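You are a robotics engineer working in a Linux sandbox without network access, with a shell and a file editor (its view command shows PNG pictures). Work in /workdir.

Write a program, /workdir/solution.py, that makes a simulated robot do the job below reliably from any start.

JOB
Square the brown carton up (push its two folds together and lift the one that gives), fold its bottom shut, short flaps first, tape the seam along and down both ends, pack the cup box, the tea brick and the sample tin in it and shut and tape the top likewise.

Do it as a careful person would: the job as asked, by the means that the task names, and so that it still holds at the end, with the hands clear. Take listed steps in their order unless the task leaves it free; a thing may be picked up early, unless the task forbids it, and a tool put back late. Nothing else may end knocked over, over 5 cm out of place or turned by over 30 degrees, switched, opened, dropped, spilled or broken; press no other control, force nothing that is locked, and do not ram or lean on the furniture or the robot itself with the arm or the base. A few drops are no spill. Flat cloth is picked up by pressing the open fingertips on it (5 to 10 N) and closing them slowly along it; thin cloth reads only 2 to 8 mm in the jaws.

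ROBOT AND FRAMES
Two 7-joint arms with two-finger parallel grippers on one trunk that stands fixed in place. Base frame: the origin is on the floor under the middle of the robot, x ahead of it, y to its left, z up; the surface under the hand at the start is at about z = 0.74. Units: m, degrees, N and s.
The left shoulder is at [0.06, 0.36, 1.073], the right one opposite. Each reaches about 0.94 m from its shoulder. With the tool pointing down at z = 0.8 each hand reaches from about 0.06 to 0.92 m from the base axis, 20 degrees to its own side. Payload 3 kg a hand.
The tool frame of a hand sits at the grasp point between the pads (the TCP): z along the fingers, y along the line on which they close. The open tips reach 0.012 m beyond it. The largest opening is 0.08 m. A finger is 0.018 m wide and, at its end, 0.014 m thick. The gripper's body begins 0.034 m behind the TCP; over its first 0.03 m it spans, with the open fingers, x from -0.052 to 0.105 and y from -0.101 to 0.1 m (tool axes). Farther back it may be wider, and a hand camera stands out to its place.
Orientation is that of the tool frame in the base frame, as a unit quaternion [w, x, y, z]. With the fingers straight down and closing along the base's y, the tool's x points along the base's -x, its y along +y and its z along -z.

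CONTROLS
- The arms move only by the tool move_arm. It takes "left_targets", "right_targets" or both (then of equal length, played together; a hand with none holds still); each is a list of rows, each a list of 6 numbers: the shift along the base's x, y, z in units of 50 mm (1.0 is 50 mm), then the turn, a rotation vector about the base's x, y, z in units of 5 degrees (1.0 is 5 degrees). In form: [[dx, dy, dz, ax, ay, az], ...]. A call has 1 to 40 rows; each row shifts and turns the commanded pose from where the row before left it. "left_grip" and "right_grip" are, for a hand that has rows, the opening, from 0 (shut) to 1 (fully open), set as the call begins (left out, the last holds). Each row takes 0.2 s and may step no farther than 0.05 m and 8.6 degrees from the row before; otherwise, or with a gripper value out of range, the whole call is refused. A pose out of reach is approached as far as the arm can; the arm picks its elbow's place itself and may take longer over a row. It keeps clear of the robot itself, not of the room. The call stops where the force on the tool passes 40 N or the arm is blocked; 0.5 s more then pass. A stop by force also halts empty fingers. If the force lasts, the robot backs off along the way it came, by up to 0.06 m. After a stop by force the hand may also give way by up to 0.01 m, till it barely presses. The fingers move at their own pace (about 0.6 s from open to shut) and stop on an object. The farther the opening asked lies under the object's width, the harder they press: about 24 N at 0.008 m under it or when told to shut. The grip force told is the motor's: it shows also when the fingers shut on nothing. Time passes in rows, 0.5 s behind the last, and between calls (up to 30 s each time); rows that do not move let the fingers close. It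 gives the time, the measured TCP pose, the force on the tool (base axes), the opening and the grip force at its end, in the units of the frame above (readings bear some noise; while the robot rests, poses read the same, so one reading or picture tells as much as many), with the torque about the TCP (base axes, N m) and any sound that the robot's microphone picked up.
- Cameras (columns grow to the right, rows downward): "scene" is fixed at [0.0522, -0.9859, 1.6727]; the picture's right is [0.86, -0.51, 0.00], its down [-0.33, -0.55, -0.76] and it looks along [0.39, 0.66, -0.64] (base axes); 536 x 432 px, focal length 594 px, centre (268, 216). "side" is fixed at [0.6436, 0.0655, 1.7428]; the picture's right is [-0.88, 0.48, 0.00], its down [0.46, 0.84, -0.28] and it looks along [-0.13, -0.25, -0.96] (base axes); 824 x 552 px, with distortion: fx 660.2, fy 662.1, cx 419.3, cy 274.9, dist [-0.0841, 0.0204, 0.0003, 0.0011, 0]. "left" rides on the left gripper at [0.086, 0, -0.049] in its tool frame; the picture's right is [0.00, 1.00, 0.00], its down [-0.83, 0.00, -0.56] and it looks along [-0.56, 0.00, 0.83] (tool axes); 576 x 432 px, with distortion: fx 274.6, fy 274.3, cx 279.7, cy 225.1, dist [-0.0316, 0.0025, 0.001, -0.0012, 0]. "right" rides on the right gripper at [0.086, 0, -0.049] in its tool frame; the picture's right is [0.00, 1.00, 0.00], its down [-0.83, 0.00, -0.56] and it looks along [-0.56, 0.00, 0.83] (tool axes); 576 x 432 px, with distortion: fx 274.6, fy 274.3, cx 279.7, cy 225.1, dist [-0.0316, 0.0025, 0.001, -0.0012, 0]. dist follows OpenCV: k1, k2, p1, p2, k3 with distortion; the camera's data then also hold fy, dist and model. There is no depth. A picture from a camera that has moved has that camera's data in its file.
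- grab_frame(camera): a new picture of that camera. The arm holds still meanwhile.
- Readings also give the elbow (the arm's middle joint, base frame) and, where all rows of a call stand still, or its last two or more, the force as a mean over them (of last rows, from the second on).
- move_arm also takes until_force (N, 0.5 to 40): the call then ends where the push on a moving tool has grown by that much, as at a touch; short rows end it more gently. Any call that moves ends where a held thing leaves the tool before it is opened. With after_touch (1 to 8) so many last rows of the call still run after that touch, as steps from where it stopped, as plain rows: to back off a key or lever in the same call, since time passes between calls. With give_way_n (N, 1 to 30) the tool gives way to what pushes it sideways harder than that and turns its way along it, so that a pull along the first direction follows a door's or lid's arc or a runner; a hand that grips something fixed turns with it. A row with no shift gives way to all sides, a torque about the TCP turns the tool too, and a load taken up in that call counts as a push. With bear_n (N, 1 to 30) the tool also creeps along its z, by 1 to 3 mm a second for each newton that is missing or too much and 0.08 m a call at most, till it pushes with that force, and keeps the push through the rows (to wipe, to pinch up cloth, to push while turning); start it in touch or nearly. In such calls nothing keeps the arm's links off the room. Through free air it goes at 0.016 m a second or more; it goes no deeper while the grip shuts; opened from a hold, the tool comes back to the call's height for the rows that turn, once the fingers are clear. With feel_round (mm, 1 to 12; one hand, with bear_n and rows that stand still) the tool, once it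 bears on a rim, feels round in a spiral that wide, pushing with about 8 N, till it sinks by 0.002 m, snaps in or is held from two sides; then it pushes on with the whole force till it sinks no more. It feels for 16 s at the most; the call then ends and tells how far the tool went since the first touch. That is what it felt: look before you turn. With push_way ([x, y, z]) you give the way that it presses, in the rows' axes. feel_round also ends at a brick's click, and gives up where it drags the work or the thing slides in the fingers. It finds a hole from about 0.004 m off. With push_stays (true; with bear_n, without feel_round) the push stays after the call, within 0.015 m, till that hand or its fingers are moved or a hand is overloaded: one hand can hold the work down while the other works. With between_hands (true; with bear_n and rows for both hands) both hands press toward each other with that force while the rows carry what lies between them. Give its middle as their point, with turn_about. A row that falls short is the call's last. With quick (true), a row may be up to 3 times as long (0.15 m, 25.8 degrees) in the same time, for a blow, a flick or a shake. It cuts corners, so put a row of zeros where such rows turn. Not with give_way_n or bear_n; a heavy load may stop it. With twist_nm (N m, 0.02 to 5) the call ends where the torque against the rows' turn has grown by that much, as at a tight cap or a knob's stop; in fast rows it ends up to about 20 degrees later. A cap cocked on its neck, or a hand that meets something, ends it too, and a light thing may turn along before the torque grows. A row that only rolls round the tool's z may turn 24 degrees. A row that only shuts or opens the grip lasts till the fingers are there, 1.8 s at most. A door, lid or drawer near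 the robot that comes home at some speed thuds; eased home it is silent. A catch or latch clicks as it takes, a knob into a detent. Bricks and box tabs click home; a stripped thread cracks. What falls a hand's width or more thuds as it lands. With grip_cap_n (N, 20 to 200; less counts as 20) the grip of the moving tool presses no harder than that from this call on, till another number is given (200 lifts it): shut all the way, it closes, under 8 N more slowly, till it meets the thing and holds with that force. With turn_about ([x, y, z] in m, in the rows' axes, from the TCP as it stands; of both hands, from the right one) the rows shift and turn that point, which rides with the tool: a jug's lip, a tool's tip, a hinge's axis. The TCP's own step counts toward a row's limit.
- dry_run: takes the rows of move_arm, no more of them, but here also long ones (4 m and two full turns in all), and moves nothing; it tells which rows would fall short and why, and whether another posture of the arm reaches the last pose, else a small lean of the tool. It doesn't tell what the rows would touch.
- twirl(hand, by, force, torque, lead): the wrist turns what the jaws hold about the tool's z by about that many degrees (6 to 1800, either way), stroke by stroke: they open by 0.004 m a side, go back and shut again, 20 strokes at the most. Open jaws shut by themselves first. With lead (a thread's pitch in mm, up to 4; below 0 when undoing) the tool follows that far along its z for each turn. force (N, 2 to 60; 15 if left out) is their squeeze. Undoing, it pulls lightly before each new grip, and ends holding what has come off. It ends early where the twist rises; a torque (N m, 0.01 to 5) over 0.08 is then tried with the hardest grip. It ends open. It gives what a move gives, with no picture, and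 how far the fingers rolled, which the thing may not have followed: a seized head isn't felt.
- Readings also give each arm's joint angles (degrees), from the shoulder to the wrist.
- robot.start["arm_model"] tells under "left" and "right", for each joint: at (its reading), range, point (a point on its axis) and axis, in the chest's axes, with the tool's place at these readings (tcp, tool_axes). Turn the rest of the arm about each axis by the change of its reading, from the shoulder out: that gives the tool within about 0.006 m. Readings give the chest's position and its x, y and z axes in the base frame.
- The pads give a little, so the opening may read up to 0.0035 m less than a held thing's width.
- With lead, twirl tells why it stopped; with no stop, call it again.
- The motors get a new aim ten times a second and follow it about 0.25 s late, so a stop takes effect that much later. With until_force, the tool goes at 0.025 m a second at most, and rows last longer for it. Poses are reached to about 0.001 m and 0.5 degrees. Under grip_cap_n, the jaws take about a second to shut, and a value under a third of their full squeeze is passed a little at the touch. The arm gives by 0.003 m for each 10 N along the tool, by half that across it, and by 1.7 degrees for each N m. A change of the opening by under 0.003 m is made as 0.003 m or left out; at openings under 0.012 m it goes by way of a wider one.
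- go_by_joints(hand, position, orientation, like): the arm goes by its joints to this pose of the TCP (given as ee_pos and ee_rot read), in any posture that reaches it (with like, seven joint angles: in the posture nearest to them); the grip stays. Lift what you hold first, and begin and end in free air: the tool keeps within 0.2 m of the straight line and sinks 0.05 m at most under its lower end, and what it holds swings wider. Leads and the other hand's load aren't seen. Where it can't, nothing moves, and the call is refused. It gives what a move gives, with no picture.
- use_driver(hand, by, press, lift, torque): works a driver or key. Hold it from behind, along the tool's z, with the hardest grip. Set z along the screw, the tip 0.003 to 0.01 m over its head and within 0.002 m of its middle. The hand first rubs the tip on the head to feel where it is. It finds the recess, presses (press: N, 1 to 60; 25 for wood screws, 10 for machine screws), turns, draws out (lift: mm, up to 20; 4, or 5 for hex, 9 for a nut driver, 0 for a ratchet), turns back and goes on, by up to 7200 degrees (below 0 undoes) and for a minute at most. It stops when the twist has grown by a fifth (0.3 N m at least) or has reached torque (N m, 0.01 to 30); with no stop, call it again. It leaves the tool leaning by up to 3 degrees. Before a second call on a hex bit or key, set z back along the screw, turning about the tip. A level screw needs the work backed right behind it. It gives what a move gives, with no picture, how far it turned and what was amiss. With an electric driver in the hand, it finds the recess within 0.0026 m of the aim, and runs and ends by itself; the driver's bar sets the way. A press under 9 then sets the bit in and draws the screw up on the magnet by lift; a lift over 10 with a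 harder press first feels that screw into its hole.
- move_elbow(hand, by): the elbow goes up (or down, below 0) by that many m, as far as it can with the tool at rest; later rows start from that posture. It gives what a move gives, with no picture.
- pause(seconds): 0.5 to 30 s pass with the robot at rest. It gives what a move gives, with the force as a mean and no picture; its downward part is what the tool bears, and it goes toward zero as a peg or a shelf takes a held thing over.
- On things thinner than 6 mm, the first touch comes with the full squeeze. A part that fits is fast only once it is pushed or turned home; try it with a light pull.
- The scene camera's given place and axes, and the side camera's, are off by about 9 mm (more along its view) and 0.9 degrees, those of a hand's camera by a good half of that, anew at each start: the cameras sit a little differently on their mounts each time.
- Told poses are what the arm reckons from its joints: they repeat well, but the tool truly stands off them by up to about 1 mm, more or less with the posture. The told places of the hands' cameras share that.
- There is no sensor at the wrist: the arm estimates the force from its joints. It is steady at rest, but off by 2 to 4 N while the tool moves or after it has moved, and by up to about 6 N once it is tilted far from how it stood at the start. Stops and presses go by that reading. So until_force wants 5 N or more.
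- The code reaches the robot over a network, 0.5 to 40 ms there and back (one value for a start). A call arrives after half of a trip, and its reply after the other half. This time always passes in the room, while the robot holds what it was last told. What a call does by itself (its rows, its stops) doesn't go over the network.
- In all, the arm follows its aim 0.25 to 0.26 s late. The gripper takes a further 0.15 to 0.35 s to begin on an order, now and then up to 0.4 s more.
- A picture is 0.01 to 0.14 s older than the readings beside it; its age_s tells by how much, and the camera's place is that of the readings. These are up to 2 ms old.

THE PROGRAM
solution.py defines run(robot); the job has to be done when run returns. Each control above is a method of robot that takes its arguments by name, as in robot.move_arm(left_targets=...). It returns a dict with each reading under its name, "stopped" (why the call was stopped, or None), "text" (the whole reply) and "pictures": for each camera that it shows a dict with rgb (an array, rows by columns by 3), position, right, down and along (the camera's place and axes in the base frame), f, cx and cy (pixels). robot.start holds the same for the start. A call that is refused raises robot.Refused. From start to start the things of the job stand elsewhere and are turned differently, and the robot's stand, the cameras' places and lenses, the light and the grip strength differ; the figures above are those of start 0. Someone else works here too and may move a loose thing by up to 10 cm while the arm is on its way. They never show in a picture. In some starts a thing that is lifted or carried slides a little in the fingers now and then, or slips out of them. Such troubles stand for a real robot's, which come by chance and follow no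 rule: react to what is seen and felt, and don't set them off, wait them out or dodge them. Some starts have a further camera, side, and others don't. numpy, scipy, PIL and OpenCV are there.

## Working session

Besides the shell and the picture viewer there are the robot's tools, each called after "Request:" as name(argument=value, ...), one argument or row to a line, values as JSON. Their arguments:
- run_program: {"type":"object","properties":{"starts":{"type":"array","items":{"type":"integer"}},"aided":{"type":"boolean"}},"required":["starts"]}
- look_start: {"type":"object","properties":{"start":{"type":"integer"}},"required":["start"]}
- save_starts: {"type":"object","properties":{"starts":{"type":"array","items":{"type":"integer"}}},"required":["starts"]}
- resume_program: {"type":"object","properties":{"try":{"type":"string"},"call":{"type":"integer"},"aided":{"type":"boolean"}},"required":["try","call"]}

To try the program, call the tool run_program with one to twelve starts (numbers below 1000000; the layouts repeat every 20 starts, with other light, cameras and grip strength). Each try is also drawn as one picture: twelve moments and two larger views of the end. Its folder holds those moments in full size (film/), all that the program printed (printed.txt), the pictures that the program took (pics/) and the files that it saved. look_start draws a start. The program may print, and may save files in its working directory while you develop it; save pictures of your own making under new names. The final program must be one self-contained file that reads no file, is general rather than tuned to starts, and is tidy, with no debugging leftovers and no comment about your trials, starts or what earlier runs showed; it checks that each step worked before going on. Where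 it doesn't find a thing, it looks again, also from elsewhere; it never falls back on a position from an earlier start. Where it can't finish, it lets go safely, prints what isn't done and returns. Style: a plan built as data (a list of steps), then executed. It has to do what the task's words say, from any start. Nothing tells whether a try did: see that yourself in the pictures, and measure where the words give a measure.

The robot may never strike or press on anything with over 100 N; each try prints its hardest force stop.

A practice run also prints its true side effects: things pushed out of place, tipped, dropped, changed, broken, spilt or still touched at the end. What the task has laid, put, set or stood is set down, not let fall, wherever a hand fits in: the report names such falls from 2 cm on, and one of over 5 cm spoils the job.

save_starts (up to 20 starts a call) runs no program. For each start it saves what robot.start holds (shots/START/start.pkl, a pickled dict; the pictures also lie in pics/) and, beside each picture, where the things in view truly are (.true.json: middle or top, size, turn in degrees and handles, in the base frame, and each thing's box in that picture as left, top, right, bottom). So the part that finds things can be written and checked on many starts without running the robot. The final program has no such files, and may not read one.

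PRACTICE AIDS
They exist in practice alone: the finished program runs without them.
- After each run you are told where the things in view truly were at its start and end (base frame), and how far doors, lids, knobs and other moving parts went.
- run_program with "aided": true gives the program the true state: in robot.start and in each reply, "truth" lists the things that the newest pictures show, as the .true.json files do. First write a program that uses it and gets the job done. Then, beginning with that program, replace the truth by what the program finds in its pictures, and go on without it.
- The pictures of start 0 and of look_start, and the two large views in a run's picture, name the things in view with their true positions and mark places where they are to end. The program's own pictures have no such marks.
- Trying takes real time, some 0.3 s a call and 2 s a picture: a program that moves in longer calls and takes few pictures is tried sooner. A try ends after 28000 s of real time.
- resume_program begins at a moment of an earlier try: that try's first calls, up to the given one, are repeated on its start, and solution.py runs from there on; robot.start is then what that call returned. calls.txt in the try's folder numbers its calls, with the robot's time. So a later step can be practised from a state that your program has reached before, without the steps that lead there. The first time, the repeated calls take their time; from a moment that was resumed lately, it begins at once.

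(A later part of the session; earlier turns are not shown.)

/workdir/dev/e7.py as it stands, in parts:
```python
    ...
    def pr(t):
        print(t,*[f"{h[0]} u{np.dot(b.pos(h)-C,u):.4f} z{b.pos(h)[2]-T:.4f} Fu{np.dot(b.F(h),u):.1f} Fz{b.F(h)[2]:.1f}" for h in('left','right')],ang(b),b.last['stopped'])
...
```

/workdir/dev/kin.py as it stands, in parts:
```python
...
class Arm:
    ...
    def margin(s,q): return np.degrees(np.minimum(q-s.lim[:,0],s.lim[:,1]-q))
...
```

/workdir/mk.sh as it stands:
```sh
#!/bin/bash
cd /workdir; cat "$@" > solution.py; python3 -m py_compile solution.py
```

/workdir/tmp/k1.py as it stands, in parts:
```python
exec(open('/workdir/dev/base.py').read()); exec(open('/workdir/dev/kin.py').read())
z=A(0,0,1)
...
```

```bash
cd /workdir; tail -3 runs/016_start15/calls.txt; wc -l runs/016_start15/calls.txt; cat > dev/base.py <<'E'
import numpy as np, cv2, json, time, os
from scipy.spatial.transform import Rotation as Rot
np.set_printoptions(precision=4, suppress=True, linewidth=200)
A=lambda *a: np.array(a,float)
X,Y,Z=np.eye(3); T=0.74
sin=lambda d: np.sin(np.radians(d)); cos=lambda d: np.cos(np.radians(d))
def unit(v):
    v=np.asarray(v,float); return v/np.linalg.norm(v)
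def q2R(q): return Rot.from_quat([q[1],q[2],q[3],q[0]]).as_matrix()
def R2q(R):
    q=Rot.from_matrix(R).as_quat(); return [float(q[3]),float(q[0]),float(q[1]),float(q[2])]
def rot(axis,deg): return Rot.from_rotvec(unit(axis)*np.radians(deg)).as_matrix()
def Rz(d): return rot([0,0,1],d)
DOWN=np.diag([-1.,1,-1])
HANDS=('left','right')
def frame(z,x=None,y=None):
    z=unit(z)
    if x is not None:
        x=unit(np.asarray(x,float)-z*np.dot(x,z)); y=np.cross(z,x)
    else:
        y=unit(np.asarray(y,float)-z*np.dot(y,z)); x=np.cross(y,z)
    return np.column_stack([x,y,z])
class Bot:
    def __init__(s,robot):
        s.r=robot; s.last=robot.start; s.n=0; s.truth={}; s.upd(robot.start); s.cmd={}; s.sync()
    def sync(s,hands=HANDS):
        for h in hands: s.cmd[h]=(s.pos(h),s.R(h))
    def upd(s,o):
        s.last=o
        for t in o.get('truth') or []:
            s.truth[t['name']]=t
        return o
    def pos(s,h): return np.array(s.last[h+'_ee_pos'],float)
    def R(s,h): return q2R(s.last[h+'_ee_rot'])
    def F(s,h): return np.array(s.last[h+'_wrist_force'],float)
    def q(s,h): return np.array(s.last[h+'_joint angles'],float)
    def move(s,left=None,right=None,lg=None,rg=None,step=0.04,ang=7.,**kw):
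        ways={h:list(w) for h,w in (('left',left),('right',right)) if w is not None}
        rows={h:[] for h in ways}
        for k in range(max(len(w) for w in ways.values())):
            seg={}
            for h,w in ways.items():
                p,R=s.cmd[h]; p2,R2=w[min(k,len(w)-1)]
                p2=p if p2 is None else np.asarray(p2,float); R2=R if R2 is None else R2
                seg[h]=(p2-p,np.degrees(Rot.from_matrix(R2@R.T).as_rotvec())); s.cmd[h]=(p2,R2)
            n=max(1,int(np.ceil(max(max(np.linalg.norm(d)/step,np.linalg.norm(w)/ang) for d,w in seg.values())-1e-6)))
            for h,(d,w) in seg.items(): rows[h]+=[list(map(float,np.r_[d/n/0.05,w/n/5]))]*n
        n=len(next(iter(rows.values())))
        for i in range(0,n,40):
            a={h+'_targets':v[i:i+40] for h,v in rows.items()}
            if lg is not None: a['left_grip']=lg
            if rg is not None: a['right_grip']=rg
            o=s.upd(s.r.move_arm(**a,**kw))
            if o['stopped']:
                if 'as was asked' not in o['stopped']: print('  STOP',o['stopped'][:140])
                s.sync(ways); break
        if 'bear_n' in kw or 'give_way_n' in kw: s.sync(ways)
        for h in ways:
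            e=np.linalg.norm(s.pos(h)-s.cmd[h][0]); a=np.degrees(Rot.from_matrix(s.R(h)@s.cmd[h][1].T).magnitude())
            if e>0.015 or a>6: print('  OFF',h,'%.3f %.0f'%(e,a),np.round(s.q(h)))
        return o
    def go(s,h,p=None,R=None,g=None,**kw):
        return s.move(**{h:[(p,R)],h[0]+'g':g},**kw)
    def by(s,h,d,**kw): return s.go(h,s.cmd[h][0]+d,**kw)
    def wait(s,t): return s.upd(s.r.pause(seconds=t))
    def snap(s,cam,name=None):
        o=s.r.grab_frame(camera=cam)
        for t in o.get('truth') or []: s.truth[t['name']]=t
        pic=o['pictures'][cam]
        if name: cv2.imwrite(name+'.png',pic['rgb'][:,:,::-1])
        return pic
    def show(s,tag='',hands=HANDS,q=False):
        print(f"{tag}",*[f"{h[0]}:{np.round(s.pos(h),3)} F{np.round(s.F(h)).astype(int)}"+(f" q{np.round(s.q(h)).astype(int)}" if q else '') for h in hands],ang(s))
CAMP=A(0.086,0,-0.049); CAMR=np.column_stack([A(0,1,0),A(-0.826,0,-0.5636),A(-0.5636,0,0.826)])
def cam_pose(c,target,down_hint):
    """tool pose that puts the hand camera at c looking at target"""
    al=unit(np.asarray(target)-c); dn=unit(np.asarray(down_hint,float)-al*np.dot(down_hint,al)); rt=np.cross(dn,al)
    R=np.column_stack([rt,dn,al])@CAMR.T
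    R=Rot.from_matrix(R).as_matrix()
    return c-R@CAMP,R
def ang(b,o=None,gun=False):
    T={t['name']:t for t in (o or b.last).get('truth') or []}
    s=' '.join(''.join(w[0] for w in k.split()[2:])+'=%g'%t['now'] for k,t in sorted(T.items()) if 'now' in t and 'carton' in k and (abs(t['now'])>0.9) and 'back wall' not in k and 'left wall' not in k)
    c=T.get('brown carton')
    if c: s+=f" | c{c['centre']} y{c['yaw']} t{c['tilt']}"
    for k,t in T.items():
        if 'tape' in k and 'gun' not in k: s+=' | '+str({a:v for a,v in t.items() if a not in('box',)})
        if 'gun' in k and gun: s+=f" | g{t['centre']} y{t['yaw']} t{t['tilt']}"
    return s
E
cat > dev/e8.py <<'E'
def run(robot):
    b=Bot(robot)
    yw=-93; u=A(cos(yw),sin(yw),0); v=np.cross(Z,u)
    C=A(0.499,-0.0155,0.8135)
    d=unit(Z*cos(35)-v*sin(35)); lam=38
    def pose(sg,gap,a=0,c=C):
        n=u*sg; R=frame(-(n*sin(lam)+d*cos(lam)),x=n); Q=rot(-u,a)
        return c+Q@(n*(0.1035+0.014+gap)+Z*0.037-v*0.005),Q@R
    up=lambda pr,h:(pr[0]+Z*h,pr[1])
    b.move(left=[up(pose(-1,0.03),0.12)],right=[up(pose(1,0.03),0.12)],lg=0.5,rg=0.5)
    b.move(left=[pose(-1,0.02)],right=[pose(1,0.02)]); b.snap('side','a0'); b.show('pre',q=True)
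    b.move(left=[pose(-1,-0.004)],right=[pose(1,-0.004)],step=0.005); b.show('clamp')
    cen=lambda a,m: A(C[0]-0.03*a/90,C[1],T+0.1255*sin(a)+0.0735*cos(a)+m)
    b.move(left=[pose(-1,-0.004,a,cen(a,0.012)) for a in range(0,91,6)],right=[pose(1,-0.004,a,cen(a,0.012)) for a in range(0,91,6)]); b.show('rolled',q=True)
    b.snap('scene','a1')
    b.move(left=[pose(-1,-0.004,90,cen(90,-0.001))],right=[pose(1,-0.004,90,cen(90,-0.001))],step=0.004); b.show('down')
    b.move(left=[pose(-1,0.03,90,cen(90,0))],right=[pose(1,0.03,90,cen(90,0))],step=0.01); b.show('free')
    b.move(left=[(A(0.47,0.22,1.1),DOWN)],right=[(A(0.47,-0.25,1.1),DOWN)])
    b.snap('side','a2'); b.snap('scene','a3'); b.show('end')
    for k,t in b.truth.items():
        if 'carton' in k: print(k[13:],{a:v for a,v in t.items() if a in('centre','pivot','top')})
E
./mk.sh dev/base.py dev/e8.py
```

```text
40 48.0 s move_arm
41 49.0 s move_arm
42 49.0 s grab_frame
42 runs/016_start15/calls.txt
```

Request:
resume_program(
  try="016_start15",
  call=42,
  aided=true,
)

```text
start 15: the program ran to its end; ended at 66 s after 11 calls; force stops 0; side effects: none; picture: runs/017_start15/film.png
truly, at the start (base frame, m): brown carton middle [0.5, 0.002, 0.742], turned -93.0 degrees; cup box middle [0.567, 0.316, 0.762], turned -6.0 degrees; brown carton inside top [0.451, 0.004, 0.813], turned -93.0 degrees; tea brick middle [0.655, 0.188, 0.753], turned 141.0 degrees; sample tin middle [0.442, 0.283, 0.762], turned 162.0 degrees; small caddy middle [0.523, 0.415, 0.765], turned 90.0 degrees; clay lid rest middle [0.37, 0.425, 0.753], turned 90.0 degrees; celadon cup middle [0.445, 0.47, 0.755], turned 90.0 degrees; celadon strainer middle [0.605, 0.445, 0.752], turned 90.0 degrees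; brown carton back bottom flap middle [0.401, -0.133, 0.751], turned to 0.0 degrees (shut 90.0, open 0.0); caddy stopper middle [0.523, 0.49, 0.751], turned 90.0 degrees; brown carton front bottom flap middle [0.409, 0.007, 0.742], turned to 0.0 degrees (shut 90.0, open 0.0); brown carton left bottom flap middle [0.415, 0.037, 0.748], turned to 0.0 degrees (shut 90.0, open 0.0); brown carton back wall middle [0.492, -0.138, 0.751], turned to 178.0 degrees (shut 90.0, open 0.0); brown carton right bottom flap middle [0.403, -0.163, 0.744], turned to -0.0 degrees (shut 90.0, open 0.0); brown carton left wall middle [0.502, 0.032, 0.748], turned to 2.0 degrees (shut 90.0, open 0.0)
truly, at the end (base frame, m): brown carton middle [0.499, -0.011, 0.742], turned -93.0 degrees; cup box middle [0.567, 0.316, 0.762], turned -6.0 degrees; tea brick middle [0.655, 0.188, 0.753], turned 141.0 degrees; sample tin middle [0.442, 0.283, 0.762], turned 162.0 degrees; brown carton left bottom flap middle [0.418, 0.091, 0.814], turned to 0.0 degrees (shut 90.0, open 0.0); brown carton left wall middle [0.505, 0.086, 0.814], turned to 86.0 degrees (shut 90.0, open 0.0); brown carton back wall middle [0.499, -0.02, 0.885], turned to 94.0 degrees (shut 90.0, open 0.0); brown carton back bottom flap middle [0.408, -0.015, 0.885], turned to 0.0 degrees (shut 90.0, open 0.0); brown carton right wall middle [0.493, -0.117, 0.813], turned to 86.0 degrees (shut 90.0, open 0.0); brown carton left top flap middle [0.593, 0.081, 0.814], turned to 0.0 degrees (shut 90.0, open 0.0); brown carton right bottom flap middle [0.406, -0.112, 0.813], turned to -0.0 degrees (shut 90.0, open 0.0); brown carton back top flap middle [0.59, -0.026, 0.885], turned to 0.0 degrees (shut 90.0, open 0.0); brown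 carton right top flap middle [0.58, -0.122, 0.813], turned to -0.0 degrees (shut 90.0, open 0.0); red tape gun middle [0.572, -0.358, 0.769], turned -1.0 degrees; small caddy middle [0.523, 0.415, 0.765], turned 90.0 degrees; clay lid rest middle [0.37, 0.425, 0.753], turned 90.0 degrees
truly, parts that move: brown carton back bottom flap turns from 90 (shut) to 0 (open) degrees: 0 at the start, 0 to 0 on the way, 0 at the end; brown carton front bottom flap turns from 90 (shut) to 0 (open) degrees: 0 at the start, 0 to 0.1 on the way, 0.1 at the end; brown carton left bottom flap turns from 90 (shut) to 0 (open) degrees: 0 at the start, 0 to 0 on the way, 0 at the end; brown carton back wall turns from 90 (shut) to 0 (open) degrees: 178 at the start, 45 to 178 on the way, 94 at the end; brown carton right bottom flap turns from 90 (shut) to 0 (open) degrees: -0 at the start, -0 to -0 on the way, -0 at the end; brown carton left wall turns from 90 (shut) to 0 (open) degrees: 2 at the start, 2 to 135 on the way, 86 at the end; brown carton right wall turns from 90 (shut) to 0 (open) degrees: 62.7 at the start, 62.7 to 135 on the way, 86 at the end; brown carton left top flap turns from 90 (shut) to 0 (open) degrees: 0 at the start, 0 to 0 on the way, 0 at the end
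  OFF left 0.031 0 [  13.    9.   14.  143.  126.   27. -201.]
  OFF right 0.048 0 [ 125.  -40. -111.  162.   -3.  -33. -100.]
pre l:[0.5   0.126 0.881] F[-5 -1  1] q[  13    9   14  143  126   27 -201] r:[ 0.486 -0.156  0.898] F[2 1 2] q[ 125  -40 -111  162   -3  -33 -100] rw=86 | c[0.499, -0.011, 0.742] y-93.0 t0
  OFF left 0.033 0 [  14.   10.   14.  142.  129.   25. -202.]
  OFF right 0.052 0 [ 125.  -43. -107.  161.    6.  -33. -108.]
clamp l:[0.499 0.112 0.881] F[-5 -1  1] r:[ 0.485 -0.146  0.899] F[2 0 2] rw=86 | c[0.499, -0.011, 0.742] y-93.0 t0
  OFF left 0.033 0 [  7.  30.   6. 108.  43.  90. -80.]
  OFF right 0.052 1 [ 130.  -44. -117.  120.   17.   73.  -60.]
rolled l:[0.511 0.108 0.913] F[0 1 1] q[  7  30   6 108  43  90 -80] r:[ 0.496 -0.148  0.932] F[0 0 3] q[ 130  -44 -117  120   17   73  -60] rw=86 | c[0.499, -0.011, 0.742] y-93.0 t0
  OFF left 0.034 0 [  7.  32.   6. 108.  43.  88. -80.]
  OFF right 0.052 1 [ 131.  -45. -118.  120.   16.   72.  -60.]
down l:[0.511 0.108 0.901] F[0 1 0] r:[ 0.496 -0.148  0.918] F[-1  1  4] rw=86 | c[0.499, -0.011, 0.742] y-93.0 t0
  OFF left 0.033 0 [  4.  31.   5. 109.  41.  90. -82.]
  OFF right 0.053 1 [ 128.  -44. -119.  120.   15.   74.  -62.]
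free l:[0.512 0.142 0.902] F[0 0 2] r:[ 0.494 -0.182  0.92 ] F[0 0 2] rw=86 | c[0.499, -0.011, 0.742] y-93.0 t0
  OFF left 0.033 0 [  2. -24.  13. 134.   6.  70.  13.]
  OFF right 0.053 1 [ 44. -29. -26. 133. -12.  74.  24.]
end l:[0.469 0.232 1.131] F[0 0 0] r:[ 0.467 -0.268  1.15 ] F[-1 -2 -1] rw=86 | c[0.499, -0.011, 0.742] y-93.0 t0
 {'centre': [0.499, -0.011, 0.742]}
back wall {'centre': [0.499, -0.02, 0.885], 'pivot': [0.493, -0.12, 0.883]}
back top flap {'centre': [0.59, -0.026, 0.885], 'pivot': [0.554, -0.024, 0.885]}
back bottom flap {'centre': [0.408, -0.015, 0.885], 'pivot': [0.443, -0.017, 0.885]}
right wall {'centre': [0.493, -0.117, 0.813], 'pivot': [0.494, -0.11, 0.743]}
right top flap {'centre': [0.58, -0.122, 0.813], 'pivot': [0.545, -0.12, 0.813]}
right bottom flap {'centre': [0.406, -0.112, 0.813], 'pivot': [0.441, -0.114, 0.813]}
left wall {'centre': [0.505, 0.086, 0.814], 'pivot': [0.505, 0.08, 0.883]}
front top flap {'centre': [0.591, -0.016, 0.742], 'pivot': [0.555, -0.014, 0.742]}
left top flap {'centre': [0.593, 0.081, 0.814], 'pivot': [0.557, 0.083, 0.814]}
front bottom flap {'centre': [0.408, -0.005, 0.742], 'pivot': [0.444, -0.007, 0.742]}
left bottom flap {'centre': [0.418, 0.091, 0.814], 'pivot': [0.454, 0.089, 0.814]}
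```

```bash
cd /workdir
python3 - <<'E'
s=open('/workdir/dev/base.py').read()
s=s.replace("""print('  OFF',h,'%.3f %.0f'%(e,a),np.round(s.q(h)))""","""
                print('  OFF',h,'%.3f %.0f'%(e,a),np.round(s.q(h)))
                if np.linalg.norm(s.F(h))<12: s.sync([h])""")
s=s.replace("""if e>0.015 or a>6: \n""","""if e>0.008 or a>4:\n""")
open('/workdir/dev/base.py','w').write(s)
E
cat > dev/col.py <<'E'
def boxpts(x0,x1,y0,y1,z0,z1,d=0.012):
    g=[np.linspace(a,b,int(abs(b-a)/d)+2) for a,b in((x0,x1),(y0,y1),(z0,z1))]
    P=np.stack(np.meshgrid(*g,indexing='ij'),-1); m=np.ones(P.shape[:3],bool); m[1:-1,1:-1,1:-1]=False
    return P[m]
BODY=np.vstack([boxpts(-.022,.022,-.101,.101,-.06,-.037),boxpts(-.03,.03,-.101,.101,-.1,-.06),boxpts(-.052,-.02,-.017,.017,-.078,-.047),
    boxpts(.068,.105,-.017,.017,-.068,-.034),boxpts(.03,.07,-.008,.008,-.095,-.06),
    np.array([[.046*np.cos(a),.046*np.sin(a),z] for a in np.arange(0,6.28,.3) for z in(-.105,-.12,-.14,-.16)])])
def fingerpts(w):
    return np.vstack([boxpts(-.009,.009,s*w/2,s*(w/2+.014),-.012,.012,.007) for s in(1,-1)]+[boxpts(-.0105,.0105,s*w/2,s*(w/2+.026),-.037,-.022,.007) for s in(1,-1)])
def spheres(h,q):
    p,R,P,W=ARM[h].fk(q); z=R[:,2]; S=[]
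    for t in(.17,.21,.25): S.append((*(p-z*t),.052))
    S.append((*P[5],.06))
    e=P[5]-W[4]*0.384*np.sign(np.dot(W[4],P[5]-P[3]))
    side=W[5]*(1 if h=='right' else -1)
    for t in np.linspace(0,1,7): S.append((*(P[5]+(e-P[5])*t),.06))
    S.append((*P[3],.07))
    for t in np.linspace(0,1,4): S.append((*(P[0]+(P[2]-P[0])*t),.07))
    return np.array(S)
def sdbox(P,c,R,half):
    d=np.abs((P-c)@R)-half
    return np.linalg.norm(np.maximum(d,0),axis=1)+np.minimum(d.max(1),0)
def leaf(P,x0):
    d=(x0-P[:,0])*sin(55)+(P[:,2]-T)*cos(55)
    return np.maximum(d,P[:,2]-T-0.265)
def armarm(ql,qr):
    o=[]
    for h,q in(('left',ql),('right',qr)):
        p,R,_,_=ARM[h].fk(q); B=BODY[::3]@R.T+p
        o.append(np.vstack([np.c_[B,np.zeros(len(B))],spheres(h,q)]))
    a,b=o
    return (np.linalg.norm(a[:,None,:3]-b[None,:,:3],axis=2)-a[:,None,3]-b[None,:,3]).min()
def solve(h,p,R,q=None):
    """elbow-up ik reached from above"""
    arm=ARM[h]
    if q is not None: return arm.ik(p,R,q,it=25)
    best=None; sg=1 if h=='right' else -1; az=np.degrees(np.arctan2(sg*p[1]+0.36,p[0]-0.06))
    for q7 in(-150,-45,60):
        for q5 in(-50,50):
            q,e=arm.ik(p,R,np.radians([az,10,0,115,q5,55,q7]),it=60)
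            sc=e*1000-min(arm.margin(q).min(),30)+0.1*abs(np.degrees(q[2]))+0.1*abs(np.degrees(q[4]))
            if best is None or sc<best[0]: best=(sc,q,e)
    return best[1],best[2]
E
cat > tmp/k2.py <<'E'
for f in('base','kin','col'): exec(open(f'/workdir/dev/{f}.py').read())
import itertools
def ev(h,C,lam,a0,rho,half,con,H0,H1,lx):
    n=Y*(1 if h=='left' else -1); d=Z*cos(a0)-X*sin(a0)
    zt=-(n*sin(lam)+d*cos(lam)); R=frame(zt,x=n); R=rot(zt,rho*(1 if h=='left' else -1))@R
    q=None; out=[]
    for a in range(0,91,15):
        Q=rot(Y,a); c=A(C[0],C[1],T+H1*sin(a)+H0*cos(a)); p=c+Q@(n*(half+0.014)+con); RR=Q@R
        q,e=solve(h,p,RR,q); B=BODY@RR.T+p; S=spheres(h,q)
        out.append((e,ARM[h].margin(q).min(),np.degrees(q[5]),min(B[:,2].min(),(S[:,2]-S[:,3]).min())-T,min(leaf(B,lx).min(),(leaf(S,lx)-S[:,3]).min()),sdbox(B,c,Q,A(H1,half,H0)).min(),abs(np.degrees(q[4]))))
    o=np.array(out); return np.r_[o[:,0].max(),o[:,1:6].min(0),o[:,6].max()]
for lam,a0,rho in itertools.product((45,60),(15,35),(0,45,90,135,180,-45,-90,-135)):
    r=np.array([ev(h,C,lam,a0,rho,0.1035,A(-0.03,0,0.04),0.0735,0.1255,C[0]+0.2) for h,C in(('left',A(0.45,-0.15)),('left',A(0.47,0)),('left',A(0.47,0.15)))])
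    if r[:,0].max()<0.003: print(lam,a0,rho,'marg',r[:,1].round(),'q6',r[:,2].round(),'q5',r[:,6].round(),'floor %.3f leaf %.3f box %.3f'%tuple(r[:,3:6].min(0)))
E
time python3 tmp/k2.py
```

```text
45 15 0 marg [38. 25. 18.] q6 [26. 35. 45.] q5 [125. 108.  86.] floor 0.061 leaf 0.055 box 0.025
45 15 180 marg [ 6. 14. 18.] q6 [25. 35. 45.] q5 [125. 108.  86.] floor 0.061 leaf 0.055 box 0.025
45 15 -45 marg [38. 25. 18.] q6 [25. 35. 45.] q5 [125. 108.  86.] floor 0.062 leaf 0.055 box 0.008
45 15 -90 marg [38. 25. 18.] q6 [26. 35. 45.] q5 [125. 108.  86.] floor 0.064 leaf 0.055 box 0.018
45 15 -135 marg [38. 25. 18.] q6 [26. 35. 45.] q5 [125. 108.  86.] floor 0.065 leaf 0.055 box 0.005
45 35 180 marg [ 8. 22. 15.] q6 [23. 33. 44.] q5 [156. 135. 108.] floor 0.064 leaf 0.094 box 0.016
45 35 -45 marg [10. 22. 15.] q6 [27. 33. 45.] q5 [154. 135. 108.] floor 0.048 leaf 0.108 box -0.003
45 35 -90 marg [ 9. 22. 15.] q6 [24. 33. 44.] q5 [155. 135. 108.] floor 0.063 leaf 0.108 box 0.007
45 35 -135 marg [ 9. 22. 15.] q6 [23. 33. 45.] q5 [155. 135. 108.] floor 0.053 leaf 0.097 box -0.008
60 15 0 marg [34. 24. 22.] q6 [47. 55. 62.] q5 [126. 106.  82.] floor 0.038 leaf 0.088 box 0.035
60 15 180 marg [10. 16. 21.] q6 [45. 55. 63.] q5 [125. 106.  82.] floor 0.058 leaf 0.088 box 0.035
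60 15 -45 marg [35. 24. 22.] q6 [46. 55. 62.] q5 [126. 106.  82.] floor 0.042 leaf 0.088 box 0.021
60 15 -90 marg [35. 24. 22.] q6 [45. 55. 63.] q5 [125. 106.  82.] floor 0.041 leaf 0.088 box 0.029
60 15 -135 marg [35. 24. 22.] q6 [45. 55. 62.] q5 [125. 106.  82.] floor 0.044 leaf 0.088 box 0.018
60 35 0 marg [12.  4. 11.] q6 [ 48. -29.   7.] q5 [143.  52.  20.] floor 0.043 leaf 0.099 box 0.031
60 35 180 marg [22. 21. 19.] q6 [42. 53. 63.] q5 [142. 120.  94.] floor 0.055 leaf 0.099 box 0.021
60 35 -45 marg [22. 21. 19.] q6 [43. 53. 63.] q5 [142. 120.  93.] floor 0.031 leaf 0.126 box 0.009
60 35 -90 marg [22. 21. 19.] q6 [42. 53. 63.] q5 [142. 120.  94.] floor 0.044 leaf 0.126 box 0.020
60 35 -135 marg [22. 21. 19.] q6 [42. 53. 63.] q5 [142. 120.  93.] floor 0.035 leaf 0.101 box 0.006
real	0m9.297s
user	0m9.294s
sys	0m0.090s
```

```bash
cd /workdir; sed -i 's/d=unit(Z\*cos(35)-v\*sin(35)); lam=38/d=unit(Z*cos(12)-v*sin(12)); lam=45/; s/Z\*0.037-v\*0.005/Z*0.04-v*0.015/' dev/e8.py
sed -i 's/    b.move(left=\[up(pose(-1,0.03),0.12)\],right=\[up(pose(1,0.03),0.12)\],lg=0.5,rg=0.5)/    b.move(left=[up(pose(-1,0.03,30),0.12)],right=[up(pose(1,0.03,30),0.12)],lg=0.5,rg=0.5); b.show("up",q=True)/' dev/e8.py; ./mk.sh dev/base.py dev/e8.py
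```

```text
(no output)
```

Request:
resume_program(
  try="016_start15",
  call=42,
  aided=true,
)

```text
start 15: the program ran to its end; ended at 67 s after 11 calls; force stops 0; side effects: none; picture: runs/018_start15/film.png
truly, at the start (base frame, m): brown carton middle [0.5, 0.002, 0.742], turned -93.0 degrees; cup box middle [0.567, 0.316, 0.762], turned -6.0 degrees; brown carton inside top [0.451, 0.004, 0.813], turned -93.0 degrees; tea brick middle [0.655, 0.188, 0.753], turned 141.0 degrees; sample tin middle [0.442, 0.283, 0.762], turned 162.0 degrees; small caddy middle [0.523, 0.415, 0.765], turned 90.0 degrees; clay lid rest middle [0.37, 0.425, 0.753], turned 90.0 degrees; celadon cup middle [0.445, 0.47, 0.755], turned 90.0 degrees; celadon strainer middle [0.605, 0.445, 0.752], turned 90.0 degrees; brown carton back bottom flap middle [0.401, -0.133, 0.751], turned to 0.0 degrees (shut 90.0, open 0.0); caddy stopper middle [0.523, 0.49, 0.751], turned 90.0 degrees; brown carton front bottom flap middle [0.409, 0.007, 0.742], turned to 0.0 degrees (shut 90.0, open 0.0); brown carton left bottom flap middle [0.415, 0.037, 0.748], turned to 0.0 degrees (shut 90.0, open 0.0); brown carton back wall middle [0.492, -0.138, 0.751], turned to 178.0 degrees (shut 90.0, open 0.0); brown carton right bottom flap middle [0.403, -0.163, 0.744], turned to -0.0 degrees (shut 90.0, open 0.0); brown carton left wall middle [0.502, 0.032, 0.748], turned to 2.0 degrees (shut 90.0, open 0.0)
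truly, at the end (base frame, m): brown carton middle [0.398, -0.003, 0.866], turned -92.0 degrees; cup box middle [0.567, 0.316, 0.762], turned -6.0 degrees; brown carton inside top [0.47, -0.006, 0.916], turned -92.0 degrees; tea brick middle [0.655, 0.188, 0.753], turned 141.0 degrees; sample tin middle [0.442, 0.283, 0.762], turned 162.0 degrees; brown carton left bottom flap middle [0.473, 0.09, 0.954], turned to 0.0 degrees (shut 90.0, open 0.0); brown carton right bottom flap middle [0.466, -0.114, 0.954], turned to -0.0 degrees (shut 90.0, open 0.0); brown carton left wall middle [0.473, 0.09, 0.866], turned to 84.7 degrees (shut 90.0, open 0.0); brown carton right wall middle [0.466, -0.114, 0.866], turned to 84.7 degrees (shut 90.0, open 0.0); brown carton front bottom flap middle [0.398, -0.003, 0.958], turned to 0.1 degrees (shut 90.0, open 0.0); brown carton back bottom flap middle [0.541, -0.021, 0.958], turned to 0.0 degrees (shut 90.0, open 0.0); brown carton back wall middle [0.541, -0.021, 0.866], turned to 95.3 degrees (shut 90.0, open 0.0); brown carton left top flap middle [0.473, 0.09, 0.779], turned to 0.0 degrees (shut 90.0, open 0.0); brown carton right top flap middle [0.466, -0.114, 0.779], turned to -0.0 degrees (shut 90.0, open 0.0); red tape gun middle [0.572, -0.358, 0.769], turned -1.0 degrees; small caddy middle [0.523, 0.415, 0.765], turned 90.0 degrees
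truly, parts that move: brown carton back bottom flap turns from 90 (shut) to 0 (open) degrees: 0 at the start, 0 to 0 on the way, 0 at the end; brown carton front bottom flap turns from 90 (shut) to 0 (open) degrees: 0 at the start, 0 to 0.1 on the way, 0.1 at the end; brown carton left bottom flap turns from 90 (shut) to 0 (open) degrees: 0 at the start, 0 to 0 on the way, 0 at the end; brown carton back wall turns from 90 (shut) to 0 (open) degrees: 178 at the start, 93.4 to 178 on the way, 95.3 at the end; brown carton right bottom flap turns from 90 (shut) to 0 (open) degrees: -0 at the start, -0 to -0 on the way, -0 at the end; brown carton left wall turns from 90 (shut) to 0 (open) degrees: 2 at the start, 2 to 86.6 on the way, 84.7 at the end; brown carton back top flap turns from 90 (shut) to 0 (open) degrees: 0 at the start, 0 to 0 on the way, 0 at the end; brown carton right wall turns from 90 (shut) to 0 (open) degrees: 86.3 at the start, 84.7 to 86.6 on the way, 84.7 at the end
up l:[0.511 0.132 0.975] F[0 0 1] q[  -4    6   17  131   53   64 -106] r:[ 0.497 -0.163  0.976] F[1 1 2] q[  36    1  -26  137   57   63 -107] rw=86 | c[0.499, -0.011, 0.742] y-93.0 t0
pre l:[0.49  0.123 0.855] F[-4 -1  1] q[  -1   14   23  141   91   34 -161] r:[ 0.476 -0.152  0.854] F[1 2 2] q[  43   11  -23  146  101   41 -163] rw=86 | c[0.499, -0.011, 0.742] y-93.0 t0
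clamp l:[0.489 0.103 0.854] F[-4 11  1] r:[ 0.479 -0.133  0.853] F[  1 -10   2] rw=86.6 | c[0.5, -0.009, 0.742] y-93.0 t0
rolled l:[0.515 0.102 0.894] F[ 0 14  3] q[ -2  43  14 100  48 100 -65] r:[ 0.504 -0.135  0.892] F[ -1 -12   2] q[ 25  40 -22 107  64 111 -75] rw=84.8 | c[0.398, -0.003, 0.876] y-92.0 t90
down l:[0.516 0.101 0.883] F[ 0 15 10] r:[ 0.504 -0.135  0.88 ] F[  0 -12   8] rw=84.9 | c[0.399, -0.003, 0.866] y-92.0 t90
free l:[0.515 0.13  0.882] F[-2  1  3] r:[ 0.501 -0.164  0.881] F[0 1 2] rw=84.7 | c[0.398, -0.003, 0.866] y-92.0 t90
end l:[0.469 0.22  1.101] F[ 0  0 -2] r:[ 0.47 -0.25  1.1 ] F[ 0 -1  0] rw=84.7 | c[0.398, -0.003, 0.866] y-92.0 t90
 {'centre': [0.398, -0.003, 0.866]}
back wall {'centre': [0.541, -0.021, 0.866], 'pivot': [0.535, -0.121, 0.866]}
back top flap {'centre': [0.541, -0.021, 0.775], 'pivot': [0.541, -0.021, 0.811]}
back bottom flap {'centre': [0.541, -0.021, 0.958], 'pivot': [0.541, -0.021, 0.922]}
right wall {'centre': [0.466, -0.114, 0.866], 'pivot': [0.397, -0.103, 0.866]}
right top flap {'centre': [0.466, -0.114, 0.779], 'pivot': [0.466, -0.114, 0.815]}
right bottom flap {'centre': [0.466, -0.114, 0.954], 'pivot': [0.466, -0.114, 0.918]}
left wall {'centre': [0.473, 0.09, 0.866], 'pivot': [0.542, 0.079, 0.866]}
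front top flap {'centre': [0.398, -0.003, 0.775], 'pivot': [0.398, -0.003, 0.811]}
left top flap {'centre': [0.473, 0.09, 0.779], 'pivot': [0.473, 0.09, 0.815]}
front bottom flap {'centre': [0.398, -0.003, 0.958], 'pivot': [0.398, -0.003, 0.922]}
left bottom flap {'centre': [0.473, 0.09, 0.954], 'pivot': [0.473, 0.09, 0.918]}
inside {'top': [0.47, -0.006, 0.916]}
```

```bash
cd /workdir
tail -1 runs/018_start15/calls.txt; cat > dev/e9.py <<'E'
def run(robot):
    b=Bot(robot)
    C=A(0.4695,-0.012,0.918); u=unit(A(-0.007,-0.204,0))
    de=40
    def pose(sg,a,h):
        n=u*sg; R=frame(-(n*cos(de)+Z*sin(de)),x=n)
        return C+n*(0.102-a)+Z*h,R
    def both(a,h,**kw): return b.move(left=[pose(-1,a,h)],right=[pose(1,a,h)],**kw)
    both(-0.05,0.12,lg=0.4,rg=0.4); both(-0.03,0.04); b.snap('side'); b.show('pre',q=True)
    for a,h in((-0.01,0.04),(0.005,0.035),(0.012,0.025),(-0.025,0.035),(0.013,0.016),(-0.02,0.035),(0.013,0.016),(0.014,0.008),(0.014,0.002),(-0.02,0.035),(0.013,0.016),(0.014,-0.002),(0.014,-0.006)):
        both(a,h,step=0.008); b.show('%.3f %.3f'%(a,h))
    b.snap('scene','a0')
    both(0,0.04,step=0.01); b.show('off'); b.wait(10); b.show('wait')
    b.move(left=[(A(0.47,0.22,1.1),DOWN)],right=[(A(0.47,-0.25,1.1),DOWN)]); b.snap('side','a1')
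E
./mk.sh dev/base.py dev/e9.py
```

```text
53 66.9 s grab_frame
```

Request:
resume_program(
  try="018_start15",
  call=53,
  aided=true,
)

```text
start 15: the program ran to its end; ended at 104 s after 21 calls; force stops 0; side effects: none; picture: runs/019_start15/film.png
truly, at the start (base frame, m): brown carton middle [0.5, 0.002, 0.742], turned -93.0 degrees; cup box middle [0.567, 0.316, 0.762], turned -6.0 degrees; brown carton inside top [0.451, 0.004, 0.813], turned -93.0 degrees; tea brick middle [0.655, 0.188, 0.753], turned 141.0 degrees; sample tin middle [0.442, 0.283, 0.762], turned 162.0 degrees; small caddy middle [0.523, 0.415, 0.765], turned 90.0 degrees; clay lid rest middle [0.37, 0.425, 0.753], turned 90.0 degrees; celadon cup middle [0.445, 0.47, 0.755], turned 90.0 degrees; celadon strainer middle [0.605, 0.445, 0.752], turned 90.0 degrees; brown carton back bottom flap middle [0.401, -0.133, 0.751], turned to 0.0 degrees (shut 90.0, open 0.0); caddy stopper middle [0.523, 0.49, 0.751], turned 90.0 degrees; brown carton front bottom flap middle [0.409, 0.007, 0.742], turned to 0.0 degrees (shut 90.0, open 0.0); brown carton left bottom flap middle [0.415, 0.037, 0.748], turned to 0.0 degrees (shut 90.0, open 0.0); brown carton back wall middle [0.492, -0.138, 0.751], turned to 178.0 degrees (shut 90.0, open 0.0); brown carton right bottom flap middle [0.403, -0.163, 0.744], turned to -0.0 degrees (shut 90.0, open 0.0); brown carton left wall middle [0.502, 0.032, 0.748], turned to 2.0 degrees (shut 90.0, open 0.0)
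truly, at the end (base frame, m): brown carton middle [0.399, -0.01, 0.866], turned -91.0 degrees; cup box middle [0.567, 0.316, 0.762], turned -6.0 degrees; brown carton inside top [0.471, -0.011, 0.916], turned -91.0 degrees; tea brick middle [0.655, 0.188, 0.753], turned 141.0 degrees; sample tin middle [0.442, 0.283, 0.762], turned 162.0 degrees; brown carton left bottom flap middle [0.471, 0.055, 0.93], turned to 71.1 degrees (shut 90.0, open 0.0); brown carton right bottom flap middle [0.471, -0.081, 0.931], turned to 69.3 degrees (shut 90.0, open 0.0); brown carton left wall middle [0.473, 0.089, 0.866], turned to 87.9 degrees (shut 90.0, open 0.0); brown carton right wall middle [0.47, -0.115, 0.866], turned to 87.9 degrees (shut 90.0, open 0.0); brown carton front bottom flap middle [0.399, -0.01, 0.958], turned to 0.1 degrees (shut 90.0, open 0.0); brown carton back bottom flap middle [0.543, -0.016, 0.958], turned to 0.0 degrees (shut 90.0, open 0.0); brown carton back wall middle [0.543, -0.016, 0.866], turned to 92.1 degrees (shut 90.0, open 0.0); brown carton left top flap middle [0.473, 0.089, 0.779], turned to -0.0 degrees (shut 90.0, open 0.0); brown carton right top flap middle [0.469, -0.115, 0.779], turned to -0.0 degrees (shut 90.0, open 0.0); red tape gun middle [0.572, -0.358, 0.769], turned -1.0 degrees; small caddy middle [0.523, 0.415, 0.765], turned 90.0 degrees
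truly, parts that move: brown carton back bottom flap turns from 90 (shut) to 0 (open) degrees: 0 at the start, 0 to 0 on the way, 0 at the end; brown carton front bottom flap turns from 90 (shut) to 0 (open) degrees: 0 at the start, 0 to 0.1 on the way, 0.1 at the end; brown carton left bottom flap turns from 90 (shut) to 0 (open) degrees: 0 at the start, 0 to 129.2 on the way, 71.1 at the end; brown carton back wall turns from 90 (shut) to 0 (open) degrees: 178 at the start, 90 to 178 on the way, 92.1 at the end; brown carton right bottom flap turns from 90 (shut) to 0 (open) degrees: -0 at the start, -0 to 129.2 on the way, 69.3 at the end; brown carton left wall turns from 90 (shut) to 0 (open) degrees: 2 at the start, 2 to 90 on the way, 87.9 at the end; brown carton back top flap turns from 90 (shut) to 0 (open) degrees: 0 at the start, 0 to 3.1 on the way, 0.4 at the end; brown carton right wall turns from 90 (shut) to 0 (open) degrees: 86.3 at the start, 84.7 to 90 on the way, 87.9 at the end
[ 0.466 -0.126  0.957] F[-1 -3  2] lbf=8.1 rbf=8.4 rw=90 | c[0.398, -0.01, 0.866] y-92.0 t90
0.005 0.035 l:[0.474 0.087 0.953] F[-3  7  3] r:[ 0.467 -0.111  0.953] F[ 1 -6  4] lbf=30.9 rbf=30.4 rw=89.9 | c[0.398, -0.01, 0.866] y-92.0 t90
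0.012 0.025 l:[0.474 0.079 0.947] F[-3  4 13] r:[ 0.467 -0.103  0.946] F[ 0 -4 13] lbf=50 rbf=51.5 rw=90 | c[0.399, -0.01, 0.866] y-92.0 t90
-0.025 0.035 l:[0.474 0.115 0.952] F[-3  0  0] r:[ 0.465 -0.138  0.952] F[1 2 2] lbf=22.1 rbf=22.8 rw=89.9 | c[0.398, -0.01, 0.866] y-92.0 t90
  OFF left 0.013 1 [  36.    3.  -13.  142.   79.   46. -132.]
  OFF right 0.011 1 [109. -46. -92. 153.  11.  11. -88.]
0.013 0.016 l:[0.477 0.088 0.938] F[-2 24 16] r:[ 0.468 -0.112  0.937] F[ -1 -25  18] btf=3.1 ftf=-2.5 lbf=51.4 rbf=64.8 rw=90 | c[0.402, -0.01, 0.866] y-92.0 t90
-0.020 0.035 l:[0.474 0.11  0.952] F[-2  0  1] r:[ 0.465 -0.135  0.952] F[1 1 2] btf=1.1 lbf=23.4 rbf=33.1 rw=89.6 | c[0.399, -0.012, 0.866] y-92.0 t90
  OFF left 0.008 0 [  36.    3.  -12.  142.   79.   46. -133.]
0.013 0.016 l:[0.475 0.083 0.939] F[-4 15 17] r:[ 0.467 -0.104  0.936] F[ 0 -7 10] btf=2.3 ftf=-1.7 lbf=44.4 rbf=86 rw=89.8 | c[0.401, -0.016, 0.866] y-92.0 t90
  OFF left 0.013 0 [  36.    3.  -12.  142.   80.   47. -133.]
0.014 0.008 l:[0.476 0.081 0.938] F[-4 11 34] r:[ 0.466 -0.101  0.928] F[ 0  0 10] btf=2.5 ftf=-1.9 lbf=56.4 rbf=104.9 rw=89.9 | c[0.402, -0.018, 0.866] y-92.0 t90
0.014 0.002 l:[0.474 0.076 0.927] F[-2 -6 15] r:[ 0.466 -0.1    0.92 ] F[-1  1 10] btf=2 ftf=-1.4 lbf=129 rbf=119.3 rw=89.8 | c[0.401, -0.018, 0.866] y-92.0 t90
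-0.020 0.035 l:[0.474 0.11  0.952] F[-2  0  1] r:[ 0.465 -0.134  0.952] F[-1  1  2] btf=1 lbf=65.6 rbf=60.2 rw=88.1 | c[0.4, -0.012, 0.866] y-91.0 t90
0.013 0.016 l:[0.474 0.078 0.934] F[-1  1  5] r:[ 0.466 -0.102  0.935] F[ 0 -1  7] lbf=91 rbf=89.6 rw=88.5 | c[0.4, -0.011, 0.866] y-91.0 t90
0.014 -0.002 l:[0.473 0.074 0.92 ] F[-3 -5 16] r:[ 0.466 -0.099  0.919] F[ 1  5 16] btf=1 lbf=129 rbf=128.8 rw=88.5 | c[0.4, -0.011, 0.866] y-91.0 t90
  OFF left 0.009 0 [  36.    6.  -11.  141.   83.   46. -136.]
0.014 -0.006 l:[0.474 0.074 0.92 ] F[-4 -4 24] r:[ 0.466 -0.099  0.919] F[ 1  5 30] btf=1.3 lbf=129.2 rbf=129.2 rw=88.5 | c[0.4, -0.011, 0.866] y-91.0 t90
off l:[0.474 0.091 0.957] F[-2  0  2] r:[ 0.464 -0.115  0.956] F[1 0 1] lbf=71.1 rbf=69.3 rw=87.9 | c[0.399, -0.01, 0.866] y-91.0 t90
wait l:[0.474 0.09  0.957] F[-2  0  1] r:[ 0.464 -0.115  0.956] F[1 0 1] lbf=71.1 rbf=69.3 rw=87.9 | c[0.399, -0.01, 0.866] y-91.0 t90
```

```bash
cd /workdir
tail -1 runs/019_start15/calls.txt; cat >> dev/base.py <<'E'
def boxpose(b):
    g=lambda n:A(*b.truth['brown carton'+n]['centre'])
    b.snap('side'); b.snap('scene')
    c=(g(' left wall')+g(' right wall'))/2; u=g(' right wall')-g(' left wall'); u[2]=0
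    return c,unit(u)
E
cat > dev/e10.py <<'E'
def run(robot):
    b=Bot(robot); c,u=boxpose(b); w=np.cross(Z,u); print(c,u,w)
    R=frame(-Z,x=u); p=c-w*0.072; p[2]=0.975
    b.go('left',A(0.45,0.3,1.1))
    b.go('right',p+Z*0.08,R,g=0.4); b.go('right',p); b.go('right',g=0); b.wait(0.5); b.show('grip',q=True); print(b.last['right_grip_width'])
    yaw=-np.degrees(np.arctan2(u[1],u[0])); c2=A(0.50,0.0,c[2])
    way=[(c+(c2-c)*t+Rz(yaw*t)@(p-c)+Z*0.002,Rz(yaw*t)@R) for t in np.linspace(0,1,13)]
    b.move(right=way); b.show('turned',q=True)
    b.by('right',-Z*0.002); b.go('right',g=0.4); b.wait(0.5); b.by('right',Z*0.06); b.go('right',A(0.5,-0.2,1.1),frame(-Z,x=-Y))
    c,u=boxpose(b); print(c,u); w=np.cross(Z,u); C=A(c[0],c[1],0.922)
    def pose(sg,a,h,de):
        n=w*sg; R=frame(-(n*cos(de)+Z*sin(de)),x=n)
        return C+n*(0.072-a)+Z*h,R
    def both(a,h,de,**kw): return b.move(left=[pose(1,a,h,de)],right=[pose(-1,a,h,de)],**kw)
    both(-0.05,0.12,45,lg=0.4,rg=0.4); both(-0.03,0.05,45); b.snap('side'); b.show('pre',q=True)
    for f in (5,12,20,30,45,60,75,85,90):
        r=0.045; off=0.017
        if both(r*sin(f)-off*cos(f),r*cos(f)+off*sin(f),45,step=0.008)['stopped']: break
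        b.show('%d'%f)
    b.snap('side','a0'); b.snap('scene','a1')
E
./mk.sh dev/base.py dev/e10.py
```

```text
74 103.9 s grab_frame
```

Request:
resume_program(
  try="019_start15",
  call=74,
  aided=true,
)

```text
start 15: the program ran to its end; ended at 133 s after 24 calls; force stops 1, the hardest at 41 N; side effects: carton back bottom is still touched; carton front bottom is still touched; picture: runs/020_start15/film.png
truly, at the start (base frame, m): brown carton middle [0.5, 0.002, 0.742], turned -93.0 degrees; cup box middle [0.567, 0.316, 0.762], turned -6.0 degrees; brown carton inside top [0.451, 0.004, 0.813], turned -93.0 degrees; tea brick middle [0.655, 0.188, 0.753], turned 141.0 degrees; sample tin middle [0.442, 0.283, 0.762], turned 162.0 degrees; small caddy middle [0.523, 0.415, 0.765], turned 90.0 degrees; clay lid rest middle [0.37, 0.425, 0.753], turned 90.0 degrees; celadon cup middle [0.445, 0.47, 0.755], turned 90.0 degrees; celadon strainer middle [0.605, 0.445, 0.752], turned 90.0 degrees; brown carton back bottom flap middle [0.401, -0.133, 0.751], turned to 0.0 degrees (shut 90.0, open 0.0); caddy stopper middle [0.523, 0.49, 0.751], turned 90.0 degrees; brown carton front bottom flap middle [0.409, 0.007, 0.742], turned to 0.0 degrees (shut 90.0, open 0.0); brown carton left bottom flap middle [0.415, 0.037, 0.748], turned to 0.0 degrees (shut 90.0, open 0.0); brown carton back wall middle [0.492, -0.138, 0.751], turned to 178.0 degrees (shut 90.0, open 0.0); brown carton right bottom flap middle [0.403, -0.163, 0.744], turned to -0.0 degrees (shut 90.0, open 0.0); brown carton left wall middle [0.502, 0.032, 0.748], turned to 2.0 degrees (shut 90.0, open 0.0)
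truly, at the end (base frame, m): brown carton middle [0.503, -0.072, 0.866], turned -1.0 degrees; cup box middle [0.567, 0.316, 0.762], turned -6.0 degrees; brown carton inside top [0.504, -0.001, 0.916], turned -1.0 degrees; tea brick middle [0.655, 0.188, 0.753], turned 141.0 degrees; sample tin middle [0.442, 0.283, 0.762], turned 162.0 degrees; brown carton back bottom flap middle [0.506, 0.066, 0.958], turned to 7.6 degrees (shut 90.0, open 0.0); brown carton front bottom flap middle [0.503, -0.067, 0.957], turned to 8.2 degrees (shut 90.0, open 0.0); brown carton back wall middle [0.506, 0.071, 0.867], turned to 90.2 degrees (shut 90.0, open 0.0); brown carton right bottom flap middle [0.573, -0.002, 0.931], turned to 69.3 degrees (shut 90.0, open 0.0); brown carton left bottom flap middle [0.437, 0.0, 0.93], turned to 71.0 degrees (shut 90.0, open 0.0); brown carton left wall middle [0.403, 0.001, 0.867], turned to 89.8 degrees (shut 90.0, open 0.0); brown carton right wall middle [0.606, -0.002, 0.867], turned to 89.8 degrees (shut 90.0, open 0.0); brown carton back top flap middle [0.506, 0.071, 0.775], turned to 0.4 degrees (shut 90.0, open 0.0); brown carton front top flap middle [0.503, -0.072, 0.775], turned to 0.3 degrees (shut 90.0, open 0.0); brown carton left top flap middle [0.403, 0.001, 0.779], turned to -0.0 degrees (shut 90.0, open 0.0); brown carton right top flap middle [0.606, -0.002, 0.779], turned to -0.0 degrees (shut 90.0, open 0.0)
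truly, parts that move: brown carton back bottom flap turns from 90 (shut) to 0 (open) degrees: 0 at the start, 0 to 8.3 on the way, 7.6 at the end; brown carton front bottom flap turns from 90 (shut) to 0 (open) degrees: 0 at the start, -0.6 to 8.7 on the way, 8.2 at the end; brown carton left bottom flap turns from 90 (shut) to 0 (open) degrees: 0 at the start, 0 to 129.2 on the way, 71 at the end; brown carton back wall turns from 90 (shut) to 0 (open) degrees: 178 at the start, 90 to 178 on the way, 90.2 at the end; brown carton right bottom flap turns from 90 (shut) to 0 (open) degrees: -0 at the start, -0 to 129.2 on the way, 69.3 at the end; brown carton left wall turns from 90 (shut) to 0 (open) degrees: 2 at the start, 2 to 90 on the way, 89.8 at the end; brown carton right wall turns from 90 (shut) to 0 (open) degrees: 84.7 at the start, 84.7 to 90 on the way, 89.8 at the end; brown carton left top flap turns from 90 (shut) to 0 (open) degrees: 0 at the start, 0 to 0 on the way, -0 at the end
[ 0.4715 -0.013   0.866 ] [-0.0147 -0.9999  0.    ] [ 0.9999 -0.0147  0.    ]
grip l:[0.45  0.299 1.1  ] F[ 0 -1  0] q[  2 -28   6 142   3  66   6] r:[ 0.399 -0.012  0.975] F[0 0 1] q[ 55  -3  -9 138  -1  45 -43] lbf=71 rbf=69.2 rw=87.9 | c[0.399, -0.01, 0.866] y-91.0 t90
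0.0031
turned l:[0.449 0.299 1.1  ] F[ 0 -1  0] q[  2 -28   6 142   3  66   6] r:[ 0.499 -0.072  0.977] F[-2 -1 -1] q[  49    3  -16  130    1   47 -148] lbf=71 rbf=69.2 rw=87.1 | c[0.497, -0.072, 0.868] y0.0 t91
[ 0.501  -0.0005  0.866 ] [ 1.     -0.0049  0.    ]
pre l:[0.501 0.101 0.972] F[-1 -1  1] q[  44    0  -22  140   68   45 -122] r:[ 0.5   -0.102  0.972] F[1 0 3] q[  58   -1  -36  140   69   44 -122] lbf=70.9 rbf=69.2 rw=87.1 | c[0.498, -0.072, 0.866] y0.0 t90
5 l:[0.501 0.085 0.968] F[-2  3  1] r:[ 0.499 -0.086  0.969] F[ 0 -4  2] bbf=4 fbf=4.3 lbf=71 rbf=69.2 rw=88.4 | c[0.497, -0.072, 0.866] y-1.0 t90
12 l:[0.501 0.082 0.968] F[-3  9  0] r:[ 0.501 -0.082  0.969] F[  2 -10   2] bbf=7.9 fbf=8.5 lbf=71.2 rbf=69.5 rw=89.8 | c[0.499, -0.072, 0.867] y-1.0 t90
  OFF left 0.009 1 [  45.    2.  -20.  138.   69.   44. -121.]
  OFF right 0.009 1 [  59.    1.  -35.  138.   71.   43. -121.]
20 l:[0.502 0.081 0.969] F[-4 22  0] r:[ 0.503 -0.082  0.969] F[  1 -23   1] bbf=8.3 fbf=8.7 lbf=71.2 rbf=69.6 rw=89.8 | c[0.501, -0.073, 0.867] y-1.0 t90
  STOP stopped in row 2 (left hand): the force on the tool passed its limit at 41 N (the readings are from after the stop); the commanded pose is n
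```

```bash
cd /workdir
cat runs/019_start15/calls.txt | sed -n 54,74p | tr '\n' ';'; cat > dev/e11.py <<'E'
def run(robot):
    b=Bot(robot); c,u=boxpose(b); C=A(c[0],c[1],0.918)
    def pose(sg,a,h,de):
        n=u*sg; R=frame(-(n*cos(de)+Z*sin(de)),x=n)
        return C+n*(0.102-a)+Z*h,R
    def both(a,h,de=40,**kw): return b.move(left=[pose(-1,a,h,de)],right=[pose(1,a,h,de)],**kw)
    both(-0.02,0.12,lg=0.4,rg=0.4); both(0.013,0.04)
    for t in (30,):
        both(0.015,0.012,step=0.008); both(0.015,-0.002,step=0.008); b.show('in'); b.wait(t); b.show('held')
        both(0.013,0.04); b.show('off')
    both(0.013,0.012,55,step=0.008); both(0.011,-0.002,55,step=0.004); b.show('55');  both(0.010,-0.006,55,step=0.004); b.show('55')
    both(0.013,0.04); b.show('off')
    for i in range(3):
        both(0.015,0.012,step=0.02); both(0.015,-0.002,step=0.008); both(0.013,0.04); b.show('off')
E
./mk.sh dev/base.py dev/e11.py
```

```text
54 70.6 s move_arm;55 71.8 s move_arm;56 71.8 s grab_frame;57 73.0 s move_arm;58 74.0 s move_arm;59 74.9 s move_arm;60 76.4 s move_arm;61 78.2 s move_arm;62 79.7 s move_arm;63 81.3 s move_arm;64 82.2 s move_arm;65 83.0 s move_arm;66 84.7 s move_arm;67 86.3 s move_arm;68 87.4 s move_arm;69 88.2 s move_arm;70 88.2 s grab_frame;71 89.8 s move_arm;72 100.3 s pause;73 103.8 s move_arm;74 103.9 s grab_frame;
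```

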